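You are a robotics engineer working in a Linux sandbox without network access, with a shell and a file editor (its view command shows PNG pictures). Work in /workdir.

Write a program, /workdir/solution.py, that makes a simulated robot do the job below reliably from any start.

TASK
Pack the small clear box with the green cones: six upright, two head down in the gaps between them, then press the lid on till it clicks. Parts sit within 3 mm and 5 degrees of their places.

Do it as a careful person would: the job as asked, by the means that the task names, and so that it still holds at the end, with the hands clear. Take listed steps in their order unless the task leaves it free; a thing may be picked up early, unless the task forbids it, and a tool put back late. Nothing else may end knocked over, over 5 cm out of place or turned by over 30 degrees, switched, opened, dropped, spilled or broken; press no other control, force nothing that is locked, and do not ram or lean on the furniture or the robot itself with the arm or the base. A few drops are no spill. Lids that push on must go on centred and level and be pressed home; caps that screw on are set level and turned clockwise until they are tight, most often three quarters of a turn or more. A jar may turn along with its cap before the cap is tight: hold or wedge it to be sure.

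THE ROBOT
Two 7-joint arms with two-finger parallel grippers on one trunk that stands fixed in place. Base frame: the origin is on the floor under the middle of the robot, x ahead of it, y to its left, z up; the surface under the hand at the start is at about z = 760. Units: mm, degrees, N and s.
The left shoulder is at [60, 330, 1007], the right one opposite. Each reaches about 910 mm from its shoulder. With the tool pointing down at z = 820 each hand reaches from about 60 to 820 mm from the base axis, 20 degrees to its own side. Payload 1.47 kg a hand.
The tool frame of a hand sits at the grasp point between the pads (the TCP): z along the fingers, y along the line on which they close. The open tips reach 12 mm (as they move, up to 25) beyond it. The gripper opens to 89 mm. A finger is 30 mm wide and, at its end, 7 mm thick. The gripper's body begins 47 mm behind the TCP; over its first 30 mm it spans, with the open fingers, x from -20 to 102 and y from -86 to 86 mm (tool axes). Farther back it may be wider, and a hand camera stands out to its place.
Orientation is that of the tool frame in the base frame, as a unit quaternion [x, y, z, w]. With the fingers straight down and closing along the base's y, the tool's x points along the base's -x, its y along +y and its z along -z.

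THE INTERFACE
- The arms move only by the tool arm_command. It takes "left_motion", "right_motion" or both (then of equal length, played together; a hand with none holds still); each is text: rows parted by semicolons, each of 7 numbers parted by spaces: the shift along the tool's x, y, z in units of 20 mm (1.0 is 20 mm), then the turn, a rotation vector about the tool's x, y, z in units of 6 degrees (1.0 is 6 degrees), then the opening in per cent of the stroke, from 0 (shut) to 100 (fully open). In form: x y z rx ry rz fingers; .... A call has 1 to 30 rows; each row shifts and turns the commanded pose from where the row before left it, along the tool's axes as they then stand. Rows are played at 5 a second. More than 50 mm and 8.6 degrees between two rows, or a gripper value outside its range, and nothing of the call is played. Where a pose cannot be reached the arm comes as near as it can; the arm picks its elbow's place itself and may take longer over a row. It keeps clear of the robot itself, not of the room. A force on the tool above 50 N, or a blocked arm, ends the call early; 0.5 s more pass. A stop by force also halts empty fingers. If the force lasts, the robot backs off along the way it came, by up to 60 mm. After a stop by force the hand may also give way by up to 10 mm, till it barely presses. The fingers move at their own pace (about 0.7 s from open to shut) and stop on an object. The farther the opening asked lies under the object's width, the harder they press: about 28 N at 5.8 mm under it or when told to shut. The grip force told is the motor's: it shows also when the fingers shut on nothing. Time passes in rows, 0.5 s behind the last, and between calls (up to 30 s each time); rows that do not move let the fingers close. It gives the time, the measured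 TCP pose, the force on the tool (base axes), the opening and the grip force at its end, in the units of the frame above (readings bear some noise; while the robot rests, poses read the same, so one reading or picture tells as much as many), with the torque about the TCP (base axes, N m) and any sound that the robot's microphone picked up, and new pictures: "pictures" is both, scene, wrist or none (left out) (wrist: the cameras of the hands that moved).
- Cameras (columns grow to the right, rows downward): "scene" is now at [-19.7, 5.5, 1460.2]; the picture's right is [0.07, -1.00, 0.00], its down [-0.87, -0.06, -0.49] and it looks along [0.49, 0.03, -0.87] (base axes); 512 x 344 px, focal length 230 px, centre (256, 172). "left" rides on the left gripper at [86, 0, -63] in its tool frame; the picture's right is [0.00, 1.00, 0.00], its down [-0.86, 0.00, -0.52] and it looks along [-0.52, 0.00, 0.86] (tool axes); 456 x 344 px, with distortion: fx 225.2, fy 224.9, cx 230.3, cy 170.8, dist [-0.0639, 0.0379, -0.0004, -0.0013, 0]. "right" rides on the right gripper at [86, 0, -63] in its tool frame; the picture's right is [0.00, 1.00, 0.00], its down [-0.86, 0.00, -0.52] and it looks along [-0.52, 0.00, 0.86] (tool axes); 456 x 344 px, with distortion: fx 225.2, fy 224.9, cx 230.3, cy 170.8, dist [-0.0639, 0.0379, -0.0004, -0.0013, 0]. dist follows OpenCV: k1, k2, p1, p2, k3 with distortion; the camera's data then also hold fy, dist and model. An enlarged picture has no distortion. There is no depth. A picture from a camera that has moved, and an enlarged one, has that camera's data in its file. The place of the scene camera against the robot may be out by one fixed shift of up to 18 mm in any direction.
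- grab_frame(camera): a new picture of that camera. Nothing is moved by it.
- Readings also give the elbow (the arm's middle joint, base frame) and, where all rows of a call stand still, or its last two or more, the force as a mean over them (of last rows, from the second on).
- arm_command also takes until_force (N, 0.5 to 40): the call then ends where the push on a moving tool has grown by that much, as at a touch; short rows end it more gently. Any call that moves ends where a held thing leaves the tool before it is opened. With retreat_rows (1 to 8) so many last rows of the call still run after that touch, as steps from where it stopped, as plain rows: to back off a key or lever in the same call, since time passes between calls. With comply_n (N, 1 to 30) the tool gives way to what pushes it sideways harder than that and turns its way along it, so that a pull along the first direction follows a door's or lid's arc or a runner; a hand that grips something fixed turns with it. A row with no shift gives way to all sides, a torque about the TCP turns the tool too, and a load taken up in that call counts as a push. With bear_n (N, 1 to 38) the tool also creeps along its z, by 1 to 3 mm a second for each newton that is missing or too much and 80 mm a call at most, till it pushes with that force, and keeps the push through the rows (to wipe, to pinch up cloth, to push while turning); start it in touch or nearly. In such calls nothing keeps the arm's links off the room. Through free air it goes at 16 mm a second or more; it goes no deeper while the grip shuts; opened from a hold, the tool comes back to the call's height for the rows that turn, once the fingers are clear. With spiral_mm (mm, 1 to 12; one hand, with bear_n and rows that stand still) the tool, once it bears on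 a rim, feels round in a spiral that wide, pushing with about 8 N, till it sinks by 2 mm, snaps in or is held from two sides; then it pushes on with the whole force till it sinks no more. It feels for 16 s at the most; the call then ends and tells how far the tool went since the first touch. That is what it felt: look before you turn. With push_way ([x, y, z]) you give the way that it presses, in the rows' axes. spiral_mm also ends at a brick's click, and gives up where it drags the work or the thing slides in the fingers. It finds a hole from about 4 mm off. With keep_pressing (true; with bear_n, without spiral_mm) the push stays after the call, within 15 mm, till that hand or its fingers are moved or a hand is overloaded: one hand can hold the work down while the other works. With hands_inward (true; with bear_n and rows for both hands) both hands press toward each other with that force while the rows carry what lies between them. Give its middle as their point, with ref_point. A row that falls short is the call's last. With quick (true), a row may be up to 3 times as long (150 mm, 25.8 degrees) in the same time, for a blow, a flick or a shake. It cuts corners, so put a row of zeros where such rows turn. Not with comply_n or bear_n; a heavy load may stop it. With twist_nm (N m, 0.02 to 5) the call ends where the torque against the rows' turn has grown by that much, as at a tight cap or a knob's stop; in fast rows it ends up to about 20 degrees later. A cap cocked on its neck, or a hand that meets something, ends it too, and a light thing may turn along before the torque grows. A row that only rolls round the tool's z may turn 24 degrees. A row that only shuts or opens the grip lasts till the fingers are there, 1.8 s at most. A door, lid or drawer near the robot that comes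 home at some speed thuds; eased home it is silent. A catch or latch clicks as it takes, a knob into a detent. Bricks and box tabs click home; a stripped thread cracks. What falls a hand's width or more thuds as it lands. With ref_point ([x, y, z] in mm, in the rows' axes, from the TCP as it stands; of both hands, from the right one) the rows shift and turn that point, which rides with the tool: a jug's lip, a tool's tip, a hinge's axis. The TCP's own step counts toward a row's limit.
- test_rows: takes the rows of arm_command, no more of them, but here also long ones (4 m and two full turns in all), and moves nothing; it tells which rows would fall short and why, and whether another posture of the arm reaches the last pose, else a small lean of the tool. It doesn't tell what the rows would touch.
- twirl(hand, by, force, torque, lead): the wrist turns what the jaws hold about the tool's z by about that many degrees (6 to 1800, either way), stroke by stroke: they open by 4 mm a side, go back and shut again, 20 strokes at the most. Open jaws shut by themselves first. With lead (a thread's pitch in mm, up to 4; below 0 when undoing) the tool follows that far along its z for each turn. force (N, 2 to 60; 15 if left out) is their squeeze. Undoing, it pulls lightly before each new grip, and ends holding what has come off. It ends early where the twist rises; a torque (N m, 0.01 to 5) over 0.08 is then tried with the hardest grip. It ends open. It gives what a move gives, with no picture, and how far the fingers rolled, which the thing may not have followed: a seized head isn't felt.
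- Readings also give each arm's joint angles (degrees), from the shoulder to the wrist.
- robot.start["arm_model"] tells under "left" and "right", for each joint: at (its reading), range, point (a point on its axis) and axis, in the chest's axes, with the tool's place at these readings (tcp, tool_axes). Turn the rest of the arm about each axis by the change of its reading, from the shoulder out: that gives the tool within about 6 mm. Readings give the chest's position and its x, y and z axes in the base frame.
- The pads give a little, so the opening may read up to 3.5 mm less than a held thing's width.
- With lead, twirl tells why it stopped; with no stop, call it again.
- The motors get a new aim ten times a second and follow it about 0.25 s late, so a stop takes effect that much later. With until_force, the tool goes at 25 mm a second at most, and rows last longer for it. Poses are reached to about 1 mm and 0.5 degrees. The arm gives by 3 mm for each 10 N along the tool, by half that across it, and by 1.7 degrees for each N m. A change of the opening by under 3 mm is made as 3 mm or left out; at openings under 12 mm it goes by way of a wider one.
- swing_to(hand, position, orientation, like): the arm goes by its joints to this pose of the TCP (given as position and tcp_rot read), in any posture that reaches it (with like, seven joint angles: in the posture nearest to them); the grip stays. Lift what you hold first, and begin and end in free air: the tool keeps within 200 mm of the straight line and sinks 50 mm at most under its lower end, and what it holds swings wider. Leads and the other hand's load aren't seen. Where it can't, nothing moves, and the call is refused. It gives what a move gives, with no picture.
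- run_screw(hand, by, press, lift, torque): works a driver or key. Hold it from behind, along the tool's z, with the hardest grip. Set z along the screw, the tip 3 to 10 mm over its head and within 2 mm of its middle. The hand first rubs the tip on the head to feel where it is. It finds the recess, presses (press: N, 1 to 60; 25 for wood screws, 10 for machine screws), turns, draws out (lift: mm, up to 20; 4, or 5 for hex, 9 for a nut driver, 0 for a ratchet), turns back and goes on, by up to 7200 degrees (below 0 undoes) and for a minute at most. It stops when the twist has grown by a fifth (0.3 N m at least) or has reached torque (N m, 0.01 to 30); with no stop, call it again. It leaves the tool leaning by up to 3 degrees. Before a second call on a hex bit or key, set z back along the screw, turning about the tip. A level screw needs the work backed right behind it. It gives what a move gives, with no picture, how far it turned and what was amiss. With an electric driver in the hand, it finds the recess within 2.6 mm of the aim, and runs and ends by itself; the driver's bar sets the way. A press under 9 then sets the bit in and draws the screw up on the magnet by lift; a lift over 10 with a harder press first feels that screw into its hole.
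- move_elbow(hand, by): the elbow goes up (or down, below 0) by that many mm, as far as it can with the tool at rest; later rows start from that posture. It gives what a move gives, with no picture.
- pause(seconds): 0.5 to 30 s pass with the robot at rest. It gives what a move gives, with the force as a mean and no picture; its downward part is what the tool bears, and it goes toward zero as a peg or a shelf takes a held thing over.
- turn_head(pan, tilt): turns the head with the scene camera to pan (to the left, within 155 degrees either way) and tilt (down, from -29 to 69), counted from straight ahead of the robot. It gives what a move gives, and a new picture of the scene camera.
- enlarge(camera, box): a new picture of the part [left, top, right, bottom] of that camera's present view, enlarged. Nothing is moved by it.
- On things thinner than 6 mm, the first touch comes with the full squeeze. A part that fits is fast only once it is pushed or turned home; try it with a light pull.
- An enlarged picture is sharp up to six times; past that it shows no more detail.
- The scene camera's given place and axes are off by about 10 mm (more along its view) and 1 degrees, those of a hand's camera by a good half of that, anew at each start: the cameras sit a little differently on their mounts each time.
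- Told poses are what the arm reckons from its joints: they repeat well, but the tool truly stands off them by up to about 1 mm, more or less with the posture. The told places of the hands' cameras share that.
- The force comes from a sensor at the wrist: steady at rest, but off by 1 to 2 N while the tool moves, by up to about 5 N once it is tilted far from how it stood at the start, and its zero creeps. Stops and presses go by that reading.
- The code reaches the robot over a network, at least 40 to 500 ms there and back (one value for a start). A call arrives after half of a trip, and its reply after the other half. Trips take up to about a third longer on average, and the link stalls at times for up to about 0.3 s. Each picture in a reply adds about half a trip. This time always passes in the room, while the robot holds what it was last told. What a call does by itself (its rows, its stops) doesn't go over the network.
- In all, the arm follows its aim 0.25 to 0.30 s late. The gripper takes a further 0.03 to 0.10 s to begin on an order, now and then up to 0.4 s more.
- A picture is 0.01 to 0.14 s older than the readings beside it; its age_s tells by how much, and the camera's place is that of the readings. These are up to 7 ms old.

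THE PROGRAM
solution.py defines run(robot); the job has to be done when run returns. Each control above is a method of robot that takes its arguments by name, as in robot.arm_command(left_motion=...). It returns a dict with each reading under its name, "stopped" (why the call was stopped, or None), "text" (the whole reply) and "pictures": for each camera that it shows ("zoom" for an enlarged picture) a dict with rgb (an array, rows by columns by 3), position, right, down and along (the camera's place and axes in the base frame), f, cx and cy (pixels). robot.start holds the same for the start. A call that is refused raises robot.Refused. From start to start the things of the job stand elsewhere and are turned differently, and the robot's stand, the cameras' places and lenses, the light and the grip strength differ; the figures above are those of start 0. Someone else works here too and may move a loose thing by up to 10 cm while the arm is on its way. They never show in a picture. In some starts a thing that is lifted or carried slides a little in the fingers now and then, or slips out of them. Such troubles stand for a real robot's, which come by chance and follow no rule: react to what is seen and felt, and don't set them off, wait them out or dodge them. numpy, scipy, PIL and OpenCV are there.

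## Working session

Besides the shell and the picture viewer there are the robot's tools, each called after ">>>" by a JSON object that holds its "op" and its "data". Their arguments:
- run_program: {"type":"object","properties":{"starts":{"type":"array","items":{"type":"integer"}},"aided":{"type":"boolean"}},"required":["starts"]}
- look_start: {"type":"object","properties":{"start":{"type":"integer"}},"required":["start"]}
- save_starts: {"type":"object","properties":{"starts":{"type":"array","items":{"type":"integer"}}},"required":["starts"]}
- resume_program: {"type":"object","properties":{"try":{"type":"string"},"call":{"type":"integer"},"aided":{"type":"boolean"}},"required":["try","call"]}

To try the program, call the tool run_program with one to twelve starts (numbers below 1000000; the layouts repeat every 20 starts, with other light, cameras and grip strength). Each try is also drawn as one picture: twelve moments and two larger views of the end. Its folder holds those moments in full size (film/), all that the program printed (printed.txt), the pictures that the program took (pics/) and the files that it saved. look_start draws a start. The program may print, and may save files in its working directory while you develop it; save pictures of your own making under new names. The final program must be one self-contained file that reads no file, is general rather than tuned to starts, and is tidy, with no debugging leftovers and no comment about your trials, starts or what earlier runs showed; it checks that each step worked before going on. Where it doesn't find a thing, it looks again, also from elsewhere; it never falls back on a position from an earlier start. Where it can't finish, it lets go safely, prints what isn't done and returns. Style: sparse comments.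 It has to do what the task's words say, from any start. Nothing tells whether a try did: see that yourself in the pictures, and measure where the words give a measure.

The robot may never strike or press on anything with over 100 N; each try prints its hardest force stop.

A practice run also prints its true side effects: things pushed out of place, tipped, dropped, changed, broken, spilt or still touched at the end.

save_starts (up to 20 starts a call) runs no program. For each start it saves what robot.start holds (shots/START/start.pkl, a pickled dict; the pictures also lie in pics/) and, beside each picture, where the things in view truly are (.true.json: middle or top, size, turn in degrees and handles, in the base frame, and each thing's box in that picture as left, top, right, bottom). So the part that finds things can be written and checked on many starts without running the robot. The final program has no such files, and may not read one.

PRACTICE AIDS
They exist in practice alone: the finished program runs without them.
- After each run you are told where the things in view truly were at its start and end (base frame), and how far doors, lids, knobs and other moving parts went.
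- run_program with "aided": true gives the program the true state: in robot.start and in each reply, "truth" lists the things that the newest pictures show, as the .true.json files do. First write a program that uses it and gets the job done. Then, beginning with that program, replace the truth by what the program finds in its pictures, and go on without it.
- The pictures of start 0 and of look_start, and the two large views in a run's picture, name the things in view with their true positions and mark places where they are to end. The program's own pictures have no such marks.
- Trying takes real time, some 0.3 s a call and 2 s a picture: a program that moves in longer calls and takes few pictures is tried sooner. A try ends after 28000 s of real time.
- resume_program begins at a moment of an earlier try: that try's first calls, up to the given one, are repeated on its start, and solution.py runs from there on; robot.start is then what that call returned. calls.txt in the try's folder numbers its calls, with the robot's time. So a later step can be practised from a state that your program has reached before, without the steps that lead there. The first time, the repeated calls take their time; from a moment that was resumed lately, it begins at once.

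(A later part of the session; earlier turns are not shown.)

```bash
cd /workdir && cat src/a_head.py src/b_view.py
```

```text
"""Packs eight incense cones into the small clear box and snaps the lid on.

A hand pose is [x, y, z, yaw, tilt, roll]; at zero angles the fingers point down and the hand camera is on the
robot's side. Tilt turns the hand about the line on which the fingers close. Units: mm, degrees, N.
"""
from copy import copy

import cv2
import numpy as np
from scipy.ndimage import map_coordinates
from scipy.spatial import ConvexHull
from scipy.spatial.transform import Rotation

UP = np.array([0.0, 0.0, 1.0])
FLIP = np.diag([-1.0, 1.0, -1.0])
STROKE = 88.8
TABLE = 760.0

CONE_LENGTH, BASE_RADIUS, TIP_RADIUS = 40.0, 10.4, 4.0
TAPER = np.degrees(np.arctan((BASE_RADIUS - TIP_RADIUS) / CONE_LENGTH))
PITCH = 23.0
SLOTS = [(u * PITCH, v * PITCH) for u, v in ((1, 0.5), (0, 0.5), (-1, 0.5), (1, -0.5), (-1, -0.5), (0, -0.5))]
GAPS = [(-0.5 * PITCH, 0.0), (0.5 * PITCH, 0.0)]

# Heights over the table and half sizes.
FLOOR, RIM, JIG_TOP, LID_HEIGHT, LID_RESTING = 9.5, 38.0, 18.0, 21.0, 34.5
BOX_HALF, JIG_HALF, LID_HALF = (38.0, 26.5), (53.0, 41.0), (40.0, 28.5)
LEAFLET_GAP, LEAFLET_RISE, LEAFLET_HEIGHT = 62.0, 1.4, 275.0


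class Trouble(Exception):
    """A step went wrong; a new look and another try may mend it."""


def unit(v):
    return np.asarray(v, float) / np.linalg.norm(v)


def wrap(angle, period=360.0):
    return (angle + period / 2) % period - period / 2


def heading(yaw):
    return np.array([np.cos(np.radians(yaw)), np.sin(np.radians(yaw)), 0.0])


def azimuth(v):
    return np.degrees(np.arctan2(v[1], v[0]))


def angle_between(a, b):
    return np.degrees(np.arccos(np.clip(unit(a) @ unit(b), -1, 1)))


def attitude(pose):
    return Rotation.from_euler('ZYX', np.asarray(pose)[..., 3:] * [1, -1, 1], degrees=True).as_matrix() @ FLIP


def pose_at(point, tool_point, yaw, tilt, roll=0.0):
    """The hand pose that brings a point of the tool frame to a point of the base frame."""
    pose = np.array([0, 0, 0, yaw, tilt, roll], float)
    pose[:3] = point - attitude(pose) @ tool_point
    return pose


def pose_of(hand, near_yaw):
    angles = Rotation.from_matrix(hand.axes @ FLIP).as_euler('ZYX', degrees=True) * [1, -1, 1]
    angles[0] = near_yaw + wrap(angles[0] - near_yaw)
    return np.concatenate([hand.origin, angles])


def raised(pose, by):
    return pose + np.array([0, 0, by, 0, 0, 0.0])


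def grid(xs, ys, zs):
    return np.stack(np.meshgrid(xs, ys, zs), -1).reshape(-1, 3).astype(float)


class Frame:
    """A rigid placement: an origin and a matrix whose columns are the axes."""

    def __init__(self, origin, axes):
        self.origin, self.axes = np.array(origin, float), np.array(axes, float)

    @classmethod
    def level(cls, origin, yaw):
        return cls(origin, np.column_stack([heading(yaw), heading(yaw + 90), UP]))

    @classmethod
    def along(cls, origin, z):
        z = unit(z)
        x = unit(np.cross(UP if abs(z[2]) < 0.9 else [0, 1, 0], z))
        return cls(origin, np.column_stack([x, np.cross(z, x), z]))

    @classmethod
    def of_hand(cls, pose):
        return cls(pose[:3], attitude(pose))

    @property
    def yaw(self):
        return azimuth(self.axes[:, 0])

    @property
    def z(self):
        return self.axes[:, 2]

    def out(self, points):
        return np.asarray(points, float) @ self.axes.T + self.origin

    def into(self, points):
        return (np.asarray(points, float) - self.origin) @ self.axes

    def __mul__(self, inner):
        return Frame(self.out(inner.origin), self.axes @ inner.axes)

    def inverse(self):
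        return Frame(-self.origin @ self.axes, self.axes.T)

    def moved(self, shift, turn=(0, 0, 0)):
        """Shifted and turned about its own origin, along the outer axes."""
        return Frame(self.origin + shift, Rotation.from_rotvec(turn, degrees=True).as_matrix() @ self.axes)


# A cone is a Frame with its origin in the middle of the wide end and z towards the tip.

def cone_radius(station):
    return BASE_RADIUS + (TIP_RADIUS - BASE_RADIUS) * station / CONE_LENGTH


def cone_middle(cone):
    return cone.out([0, 0, CONE_LENGTH / 2])


def standing_cone(foot):
    return Frame.along(foot, UP)


def inverted_cone(foot):
    return Frame.along(foot + UP * CONE_LENGTH, -UP)


def lying_cone(spot, yaw):
    """A cone on its side with its middle over the spot and its tip towards yaw."""
    cos, sin = np.cos(np.radians(TAPER)), np.sin(np.radians(TAPER))
    axis = heading(yaw) * cos - UP * sin
    return Frame.along(spot + UP * cone_radius(CONE_LENGTH / 2) * cos - axis * CONE_LENGTH / 2, axis)


def stands(cone):
    return cone.z[2] > 0.98


def apart(cone, other):
    return np.linalg.norm(cone_middle(cone) - cone_middle(other))


def ring(radius, z, count=32):
    a = np.linspace(0, 2 * np.pi, count, endpoint=False)
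    return np.column_stack([radius * np.cos(a), radius * np.sin(a), np.full(count, z)])


def rounded(half, corner, z):
    arc = np.radians(np.linspace(0, 90, 7))
    quarter = np.column_stack([half[0] - corner + corner * np.cos(arc), half[1] - corner + corner * np.sin(arc)])
    flat = np.vstack([quarter * [x, y] for x in (1, -1) for y in (1, -1)])
    return np.column_stack([flat, np.full(len(flat), z)])


CONE_SHELL = np.vstack([ring(r, z) for r, z in ((9.2, 0), (10.35, 1.1), (7.45, 20), (4.4, 38.2), (3.3, 40))])
CONE_SKIN = np.vstack([ring(cone_radius(z), z, 16) for z in np.linspace(0, CONE_LENGTH, 21)])
LID_SHELL = np.vstack([rounded((39.6, 28.4), 11.0, 0), rounded((39.6, 28.4), 11.0, 3), rounded((35.8, 24.4), 7.2, 21)])
LID_LINE = rounded((34.85, 23.8), 6.3, 20.7)
RIM_LINE = rounded((37.35, 25.85), 8.5, RIM)
GREEN, PALE, BRIGHT = np.array([[-0.8, 1.0, -0.2], [-0.5, 0.5, 0.5], [0.0, 0.6, 0.0]], np.float32)
CLOTH_HUE = np.array([-0.62, -0.22])    # log ratios of green to red and to blue; gives the white balance


def nudge(change):
    return Frame(change[:3], Rotation.from_rotvec(change[3:6], degrees=True).as_matrix())


def told_camera(picture):
    axes = np.column_stack([picture['right'], picture['down'], picture['along']])
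    return Frame(picture['position'], Rotation.from_matrix(axes).as_matrix())


def blur(image, sigma):
    return cv2.GaussianBlur(np.asarray(image, np.float32), (0, 0), sigma)


def sample(image, pixels):
    return map_coordinates(image, [pixels[..., 1], pixels[..., 0]], order=1)


def ramp(values, low, high):
    return np.clip((values - low) / (high - low), 0, 1)


class View:
    """A picture, its camera, and which of its pixels are of use."""

    def __init__(self, picture, mount_error=np.zeros(6), cast=(0.0, 0.0)):
        self.rgb = blur(picture['rgb'], 0.7)
        self.size = np.array(self.rgb.shape[1::-1])
        self.f, self.centre = picture['f'], np.array([picture['cx'], picture['cy']]) - 0.5
        self.told = told_camera(picture)
        self.camera = self.told * nudge(mount_error)
        self.usable = np.pad(np.ones(self.size[::-1] - 4, np.float32), 2)
        red, green, blue = np.log(self.rgb + 8).transpose(2, 0, 1)
        hues = np.stack([green - red, green - blue], -1)
        cloth = hues[(hues[..., 0] < -0.42) & (hues[..., 1] < 0.0) & (self.rgb[..., 0] > 60)]
        self.cast = np.median(cloth, 0) - CLOTH_HUE if len(cloth) > 0.03 * green.size else cast
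        self.over_red, self.over_blue = (hues - self.cast).transpose(2, 0, 1)

    def project(self, points):
        seen = self.camera.into(points)
        return seen[..., :2] * self.f / np.maximum(seen[..., 2:], 10) + self.centre

    def on_level(self, pixels, z):
        flat = (np.asarray(pixels, float) - self.centre) / self.f
        rays = np.concatenate([flat, np.ones_like(flat[..., :1])], -1) @ self.camera.axes.T
        return self.camera.origin + rays * (z - self.camera.origin[2]) / np.minimum(rays[..., 2:], -0.02)

    def scale(self, points):
        """Pixels for each mm at the points."""
        return self.f / max(np.mean(self.camera.into(points)[..., 2]), 30)

    def hull(self, points):
        return ConvexHull(self.project(points))

    def paint(self, points, margin=0.0):
        """The mask of a convex shape, grown by a margin in mm."""
        corners = self.project(points)[:, None] + ring(margin * self.scale(points), 0, 8)[:, :2]
        corners = cv2.convexHull(np.round(corners.reshape(-1, 2) * 8).astype(np.int32))
        return cv2.fillConvexPoly(np.zeros(self.size[::-1], np.float32), corners, 1.0, cv2.LINE_8, 3)

    def without(self, shapes, margin=0.0):
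        view = copy(self)
        for points in shapes:
            view.usable = view.usable * (1 - self.paint(points, margin))
        return view

    def shows(self, points):
        return sample(self.usable, self.project(points)) > 0.9

    def share(self, mask, points):
        """The share of a convex shape's usable pixels that a mask covers."""
        painted = self.paint(points) * self.usable
        return np.sum(mask * painted) / max(painted.sum(), 1)

    def ridges(self, scale, softness):
        """Where thin pale lines run."""
        pale = self.rgb @ PALE
        return blur(np.clip(blur(pale, 0.4 * scale) - blur(pale, 1.5 * scale), 0, 6), softness * scale)

    def green(self):
        return np.minimum(ramp(self.over_red, -0.12, 0.0), ramp(self.over_red + self.over_blue, 0.3, 0.55))

    def faint_green(self):
        """Green as it looks through the wall of the box, too."""
        return np.minimum(ramp(self.over_red, -0.12, 0.0), ramp(self.over_red + self.over_blue, 0.1, 0.2))

    def wood(self):
        warm = np.minimum(ramp(self.over_red, -0.65, -0.5), ramp(self.over_red, -0.05, -0.13))
        return np.minimum(warm, ramp(self.over_blue, 0.15, 0.3))

    def cloth(self):
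        return np.minimum(ramp(self.over_red, -0.3, -0.45), ramp(self.over_blue, 0.25, 0.1))

    def pale(self):
        grey = np.minimum(ramp(self.over_red, -0.43, -0.31), ramp(self.over_blue, 0.35, 0.2))
        return np.minimum(grey, ramp(self.rgb[..., 1], 55, 75))


def walk(hull, count):
    """Evenly spaced points on a convex outline and the outward normals there."""
    corners = hull.points[np.append(hull.vertices, hull.vertices[0])]
    run = np.concatenate([[0], np.cumsum(np.linalg.norm(np.diff(corners, axis=0), axis=1))])
    at = (np.arange(count) + 0.5) * run[-1] / count
    points = np.column_stack([np.interp(at, run, corners[:, 0]), np.interp(at, run, corners[:, 1])])
    way = np.roll(points, -1, 0) - np.roll(points, 1, 0)
    return points, way[:, ::-1] * [1, -1] / np.linalg.norm(way, axis=1, keepdims=True)


def beads(line, count):
    """Evenly spaced points on a level, closed line."""
    return np.column_stack([walk(ConvexHull(line[:, :2]), count)[0], np.full(count, line[0, 2])])


class Outline:
    """The outline of a convex shape in one view: a step in a colour or, with a width, a thin line."""
    COUNT = 120

    def __init__(self, view, image, shell, width=0.0):
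        self.view, self.image, self.shell, self.width = view, image, shell, width

    def trace(self, frame, reach):
        points = frame.out(self.shell)
        self.scale, self.middle = self.view.scale(points), self.view.project(points.mean(0))
        pixels, normals = walk(self.view.hull(points), self.COUNT)
        reach = max(reach * self.scale, 2.5)
        steps = np.linspace(-reach, reach, int(6 * reach) | 1)
        lines = pixels[:, None] + steps[:, None] * normals[:, None]
        side = normals[:, None] * max(self.width * self.scale, 1.6)
        if self.width:
            inner, middle, outer = (sample(self.image, lines + k * side) for k in (-1, 0, 1))
            answer = middle - (inner + outer) / 2 - 0.25 * np.abs(inner - outer)
        else:
            answer = sample(self.image, lines - side / 2) - sample(self.image, lines + side / 2)
        best = np.argmax(answer * (1 - 0.5 * (steps / reach) ** 2), 1)
        rows = np.arange(self.COUNT)
        for _ in range(3):
            around = np.clip(best[:, None] + [-1, 0, 1], 0, len(steps) - 1)
            best = around[rows, np.argmax(answer[rows[:, None], around], 1)]
        self.pixels = lines[rows, best]
        self.visible = np.minimum(sample(self.view.usable, pixels), sample(self.view.usable, self.pixels)) > 0.9
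        self.weights = ramp(answer[rows, best], 3, 13) * self.visible * (np.abs(steps[best]) < reach)

    def misses(self, frame):
        """The traced pixels' distances from the shape's outline, in units of their usual scatter."""
        sides = self.view.hull(frame.out(self.shell)).equations
        return np.max(self.pixels @ sides[:, :2].T + sides[:, 2], 1) / max(0.25 * self.scale, 0.5)

    def agreement(self, frame):
        found = (np.abs(self.misses(frame)) < 2.2) & (self.weights > 0.2)
        return found.sum() / max(self.visible.sum(), 0.3 * self.COUNT)


def descend(residuals, change):
    for _ in range(4):
        now = residuals(change)
        slopes = np.column_stack([residuals(change + 0.01 * e) - now for e in np.eye(len(change))]) / 0.01
        step = np.linalg.lstsq(slopes, now, rcond=None)[0]
        trials = (change - share * step for share in (1, 0.4, 0.1))
        change = next((trial for trial in trials if np.sum(residuals(trial) ** 2) < now @ now), change)
    return change


def settle(outlines, place, doubt, change, lenience):
    """The change, of about the size of doubt, for which place(change) puts the shapes on the traced pixels."""
    def residuals(trial):
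        frame = place(trial)
        misses = np.concatenate([outline.misses(frame) for outline in outlines])
        damped = np.sign(misses) * lenience * np.sqrt(np.log1p((misses / lenience) ** 2))
        return np.concatenate([trial / doubt, 0.6 * damped * np.concatenate([o.weights for o in outlines])])

    return descend(residuals, change)


def fit(outlines, place, doubt, reach):
    """The frame in which the shapes lie on their outlines, and the share of these that agrees with it."""
    change = np.zeros(len(doubt))
    for span in (reach, max(0.6 * reach, 1.0), max(0.3 * reach, 1.0), 1.0):
        for outline in outlines:
            outline.trace(place(change), span)
        change = settle(outlines, place, doubt, change, 1.2 * span)
    frame = place(change)
    return frame, np.mean([outline.agreement(frame) for outline in outlines])


def sliding(frame):
    """Placements by a shift and a turn about the vertical."""
    return lambda change: frame.moved(change[:3], UP * change[3])


def floating(frame, pivot, hand):
    """Placements by a shift and a turn about a pivot, both along the hand's axes."""
    def place(change):
        middle = Frame(frame.out(pivot), frame.axes).moved(hand.axes @ change[:3], hand.axes @ change[3:])
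        return middle * Frame(-np.asarray(pivot), np.eye(3))
    return place


def rim_outline(view):
    return Outline(view, view.rgb @ PALE, RIM_LINE, 1.3)


def cone_outlines(view):
    return [Outline(view, view.rgb @ GREEN, CONE_SHELL)]


def lid_outlines(view, squash=1.0):
    pale = view.rgb @ PALE
    return [Outline(view, pale, LID_SHELL * squash), Outline(view, pale, LID_LINE * squash, 1.5)]


def find_rim(view, box, radius, depth, turns):
    """Searches round a guess for the box's rim; gives the box, the agreement and the traced outline."""
    middle = box.out(UP * RIM)
    ridge, line = view.ridges(view.scale(box.origin), 0.9), beads(RIM_LINE, 48)
    steps = np.arange(-radius, radius + 1, 2)
    sight = middle - view.camera.origin
    stride = 0.04 * np.linalg.norm(sight)
    guesses = []
    for farther in np.linspace(-depth, depth, 2 * int(np.ceil(depth / stride)) + 1):
        shifts = grid(steps, steps, [0]) + farther * unit(sight)
        for turn in turns:
            scores = sample(ridge, view.project(shifts[:, None] + box.moved(0, UP * turn).out(line))).mean(1)
            guesses.append((scores.max(), box.moved(shifts[np.argmax(scores)], UP * turn)))
    found = []
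    for _, guess in sorted(guesses, key=lambda item: -item[0])[:5]:
        outline = rim_outline(view)
        rim, agreement = fit([outline], sliding(guess), [stride] * 3 + [4], 3.0)
        spot = view.on_level(view.project(rim.out(UP * RIM)), middle[2]) - UP * RIM
        found.append((Frame(spot, rim.axes), agreement, outline))
    return max(found, key=lambda item: item[1] * item[2].scale ** 0.15)


def calibrate(outlines, box, box_doubt, mount_doubt):
    """From traced rims: the box, the error of the camera's mount, and the agreement in each view."""
    def place(change):
        for outline in outlines:
            outline.view.camera = outline.view.told * nudge(change[4:])
        return sliding(box)(change)

    def off_centre(change):
        middle = place(change).out(UP * RIM)
        return np.concatenate([change / doubt] + [o.view.project(middle) - o.middle for o in outlines])

    doubt = np.concatenate([box_doubt, np.repeat(mount_doubt, 3) * [1, 1, 2, 1, 1, 1]])
    change = descend(off_centre, np.zeros(10))
    for lenience in (30, 8, 2):
        change = settle(outlines, place, doubt, change, lenience)
    frame = place(change)
    return frame, change[4:], [outline.agreement(frame) for outline in outlines]


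def jig_spots(view):
    """Places where something of the jig's size and colour lies on the cloth, likeliest first."""
    xs, ys = np.arange(100, 1000, 4), np.arange(-700, 700, 4)
    points = grid(xs, ys, [TABLE + JIG_TOP]).reshape(len(ys), len(xs), 3)
    wood, cloth = (sample(mask, view.project(points)) for mask in (view.wood(), view.cloth()))
    radius = 4 * np.hypot(*np.mgrid[-24:25, -24:25])
    inner, outer = (part / part.sum() for part in (1.0 * (radius < 48), 1.0 * (radius > 70) * (radius < 96)))
    score = cv2.filter2D(wood, -1, inner) * cv2.filter2D(cloth, -1, outer) - cv2.filter2D(wood, -1, outer) / 2
    spots = []
    while score.max() > 0.05 and len(spots) < 5:
        spots.append(points[np.unravel_index(np.argmax(score), score.shape)] - UP * JIG_TOP)
        score[np.linalg.norm(points - spots[-1], axis=2) < 70] = 0
    return spots


def in_jig(view, box):
    return sample(view.wood(), view.project(box.out(rounded((46, 34), 1, JIG_TOP)))).mean() > 0.4


def leaflet_gap(view, box):
    """How far behind the box's middle the cloth ends at the leaflet's foot."""
    vs = np.arange(48, 170)
    points = box.out(grid(np.arange(-120, 121, 8), vs, [0])).reshape(len(vs), -1, 3)
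    cloth = np.convolve(sample(view.cloth(), view.project(points)).mean(1), np.ones(12) / 12, 'same')
    return vs[6 + np.argmax(np.append(cloth[6:-6] < 0.2, True))] - 6.0


def best_match(view, evidence, window, shell, guess, height):
    """Slides a guess over the table to where its mask gathers most evidence; gives that sum and the frame."""
    corners = view.project(guess.out(shell))
    corner = np.floor(corners.min(0))
    size = np.ceil(corners.max(0) - corner).astype(int) + 1
    outline = cv2.convexHull(np.round((corners - corner) * 8).astype(np.int32))
    stamp = cv2.fillConvexPoly(np.zeros(size[::-1], np.float32), outline, 1.0, cv2.LINE_8, 3)
    low, high = window
    part = np.pad(evidence, size[::-1, None])[low[1]:high[1] + 2 * size[1], low[0]:high[0] + 2 * size[0]]
    _, score, _, at = cv2.minMaxLoc(cv2.matchTemplate(part, stamp, cv2.TM_CCORR))
    middle = corners.mean(0)
    ends = view.on_level([middle, middle + at + low - size - corner], guess.origin[2] + height)
    return score, guess.moved(ends[1] - ends[0])


def find_things(view, mask, shell, outlines, kinds, height, level):
    """Explains a mask's patches by things on the table; kinds(spot) lists groups of guesses for one there."""
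    evidence = ((2 * mask - 1) * view.usable).astype(np.float32)
    count, labels, boxes, centres = cv2.connectedComponentsWithStats((blur(evidence, 1) > 0.2).astype(np.uint8))
    found = []
    for patch in 1 + np.argsort(-boxes[1:, 4]):
        area = 0.2 * np.ptp(shell[:, 0]) * np.ptp(shell[:, 1])
        if boxes[patch, 4] < area * view.scale(view.on_level(centres[patch], level)) ** 2:
            continue
        for _ in range(4):
            pixels = np.argwhere((labels == patch) & (evidence > 0))[:, ::-1]
            spot = view.on_level(pixels.mean(0), level + height) - UP * height if len(pixels) else None
            if spot is None or len(pixels) < area * view.scale(spot) ** 2:
                break
            window, fits = (pixels.min(0), pixels.max(0)), []
            for guesses in kinds(spot):
                _, guess = max((best_match(view, evidence, window, shell, g, height) for g in guesses),
                               key=lambda match: match[0])
                fits.append(fit(outlines(view), sliding(guess), [4, 4, 0.3, 8], 3.0))
            thing, agreement = max(fits, key=lambda item: item[1] + 0.06 * stands(item[0]))
            painted = view.paint(thing.out(shell))
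            if agreement > 0.5 and np.sum(evidence * painted) > 0.05 * painted.sum():
                found.append((thing, agreement))
                view = view.without([thing.out(shell)], 1.0)
            evidence = evidence * (1 - view.paint(thing.out(shell), 1.5))
    return found


def find_cones(view, level):
    def kinds(spot):
        return [standing_cone(spot)], [inverted_cone(spot)], [lying_cone(spot, yaw) for yaw in range(0, 360, 15)]
    return find_things(view, view.green(), CONE_SHELL, cone_outlines, kinds, 12.0, level)


def find_lids(view, level):
    def kinds(spot):
        return [[Frame.level(spot, yaw) for yaw in range(0, 180, 6)]]
    return find_things(view, view.pale(), LID_SHELL, lid_outlines, kinds, 10.0, level)


def cone_at(view, guess, others):
    """The cone that a view from above shows within a few mm of a guess in the box, and its outlines' agreement."""
    green, upright = view.faint_green(), stands(guess)
    if view.share(green, guess.out(CONE_SHELL)) < 0.55:
        return guess, 0.0
    outlines = [Outline(view, view.rgb @ BRIGHT + 20 * view.green(), ring(3.9, 39.3) if upright else ring(10.1, 0.7))]
    if upright:
        clear = view.without([other.out(CONE_SHELL) for other in others], 0.6)
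        outlines.append(Outline(clear, 50 * ramp(view.over_red + view.over_blue, 0.08, 0.4), CONE_SHELL))
    fits = [fit(outlines, sliding(guess.moved(shift)), [1.5, 1.5, 0.1, 1], 1.8) for shift in ring(1.6, 0, 5)]
    cone, agreement = max(fits, key=lambda item: item[1])
    return cone, agreement * (view.share(green, cone.out(CONE_SHELL)) > 0.85)


def find_misplaced(view, cones, box):
    """A further cone that stands on either end anywhere in the box, or None."""
    green = view.faint_green()
    feet = box.out(grid(np.arange(-30, 31, 3), np.arange(-18, 19, 3), [FLOOR]))
    guesses = [kind(foot) for foot in feet for kind in (standing_cone, inverted_cone)]
    guesses = [guess for guess in guesses if all(apart(guess, cone) > 12 for cone in cones)]
    fits = [cone_at(view, guess, cones) for guess in guesses if view.share(green, guess.out(CONE_SHELL)) > 0.85]
    cone, agreement = max(fits, key=lambda item: item[1], default=(None, 0))
    return cone if agreement > 0.7 else None


def search(misfit, points, centre, spread):
    """Placements of the points, shifted and turned from a frame by up to the spread, with the least misfit."""
    def cost(changes):
        turns = Rotation.from_rotvec(changes[:, 3:], degrees=True).as_matrix()
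        return misfit(centre.out(points @ turns.transpose(0, 2, 1) + changes[:, None, :3]))

    random = np.random.default_rng(0)
    trials = random.uniform(-1, 1, (30000, 6)) * spread
    best = trials[np.argsort(np.concatenate([cost(part) for part in np.split(trials, 10)]))[:80]]
    for size in np.geomspace(7, 0.7, 12):
        trials = best[:, None] + random.normal(size=(80, 30, 6)) * size * [1, 1, 1, 2, 2, 2]
        trials[:, 0] = best
        costs = cost(trials.reshape(-1, 6)).reshape(80, 30)
        best = trials[np.arange(80), np.argmin(costs, 1)]
    found = []
    for change in best[np.argsort(costs.min(1))]:
        frame = centre * nudge(change)
        if all(np.linalg.norm(frame.out(points) - other.out(points), axis=1).max() > 7 for other in found):
            found.append(frame)
    return found[:4]


def unexplained(view, cones, region):
    """The pixels of green patches in a convex region that none of the cones accounts for."""
    known = view.without([cone.out(CONE_SHELL) for cone in cones], 2.0)
    size = int(3 * view.scale(region)) | 1
    patches = (view.green() * known.usable * view.paint(region) > 0.5).astype(np.uint8)
    pixels = np.argwhere(cv2.morphologyEx(patches, cv2.MORPH_OPEN, np.ones((size, size), np.uint8)))[:, ::-1]
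    return pixels if len(pixels) > 30 * view.scale(region) ** 2 else pixels[:0]


def find_stray(views, cones, region, backdrop, sunk):
    """A cone, lying in any way, that explains green patches in several views, the first one from above;
    sunk(points) tells how deep in other things points are."""
    stations = np.linspace(4, 36, 7)
    radii = cone_radius(stations)
    inner = np.minimum(radii, CONE_LENGTH / 2 - np.abs(stations - CONE_LENGTH / 2)) - 1
    axis = np.outer(stations - CONE_LENGTH / 2, UP)
    clues = []
    for view in views:
        size = int(3 * view.scale(region)) | 1
        plain = view.without(backdrop, 2.0)
        green = ((view.faint_green() * plain.usable + view.green() > 0.4) | (view.usable < 0.5)).astype(np.uint8)
        green = cv2.morphologyEx(green, cv2.MORPH_CLOSE, np.ones((size, size), np.uint8))
        depth = cv2.distanceTransform(green, cv2.DIST_L2, 3) - cv2.distanceTransform(1 - green, cv2.DIST_L2, 3)
        pixels = unexplained(plain, cones, region)
        clues.append((view, depth, pixels[::len(pixels) // 40 + 1]))
    if not len(clues[0][2]) and sum(len(pixels) > 0 for _, _, pixels in clues) < 2:
        return None

    def misfit(points):
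        total = np.mean(np.clip(sunk(points, inner), 0, 5) ** 2 + (points[..., 2] - TABLE) / 25, 1)
        for view, depth, pixels in clues:
            at, scale = view.project(points), view.f / view.camera.into(points)[..., 2]
            total += np.mean(np.clip(inner - sample(depth, at) / scale, 0, 5) ** 2, 1)
            if len(pixels):
                gaps = np.linalg.norm(pixels[:, None, None] - at, axis=3) / scale - radii
                total += np.mean(np.clip(gaps.min(2), 0, 3) ** 2, 0)
        return total

    spots = [view.on_level(pixels, TABLE + 28) for view, _, pixels in clues if len(pixels)]
    centre = Frame(np.median(np.vstack(spots), 0), np.eye(3))
    known = [cone.out(CONE_SHELL) for cone in cones]
    outlines = [Outline(view.without(known, 1.0), view.rgb @ GREEN + 20 * blur(view.faint_green(), 1), CONE_SHELL)
                for view in views]
    fits = []
    for guess in search(misfit, axis, centre, [35, 35, 32, 150, 150, 150]):
        place = floating(guess.moved(-guess.z * CONE_LENGTH / 2), UP * CONE_LENGTH / 2, centre)
        cone, agreement = fit(outlines, place, [2, 2, 2, 7, 7, 7], 3.5)
        fits.append((agreement - 0.04 * misfit(cone_middle(cone) + (axis @ cone.axes.T)[None])[0], cone))
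    quality, cone = max(fits, key=lambda item: item[0])
    return cone if quality > -0.3 else None


def find_lid_near(views, guess, box):
    """The lid, lying in any way, within a short fall from a level guess; also the agreement of its outlines."""
    ridges = []
    for view in views:
        scale = view.scale(box.origin)
        rim = view.paint(box.out(RIM_LINE), 2.5) - view.paint(box.out(RIM_LINE * [0.93, 0.9, 1]))
        ridges.append(view.ridges(scale, 1.2) * (1 - 0.8 * blur(rim, scale)) * view.usable)
    lines = np.vstack([beads(LID_LINE, 28), beads(rounded((39.2, 28.0), 10.5, 1.5), 28)])

    def misfit(points):
        return -sum(sample(ridge, view.project(points)).mean(1) for view, ridge in zip(views, ridges))

    outlines = [outline for view in views for outline in lid_outlines(view)]
    fits = [fit(outlines, floating(lid, UP * 10, box), [2, 2, 2, 4, 4, 4], 3.5)
            for lid in search(misfit, lines, guess, [35, 35, 22, 35, 35, 30])]
    return max(fits, key=lambda item: item[1])


class Eye:
    """A camera that gives enlarged pictures of chosen places."""

    def __init__(self, robot, name):
        self.robot, self.name = robot, name
        self.whole = View(robot.start['pictures'][name])
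        self.error, self.cast = np.zeros(6), self.whole.cast

    def look(self, points, told):
        self.whole.camera = told * nudge(self.error)
        pixels = np.clip(self.whole.project(points), 0, self.whole.size)
        middle, half = (pixels.min(0) + pixels.max(0)) / 2, np.maximum(np.ptp(pixels, axis=0) / 2 + 5, 25)
        box = np.clip([middle - half, middle + half], 0, self.whole.size).astype(int).ravel().tolist()
        view = View(self.robot.enlarge(camera=self.name, box=box)['pictures']['zoom'], self.error, self.cast)
        self.cast = view.cast
        return view
```

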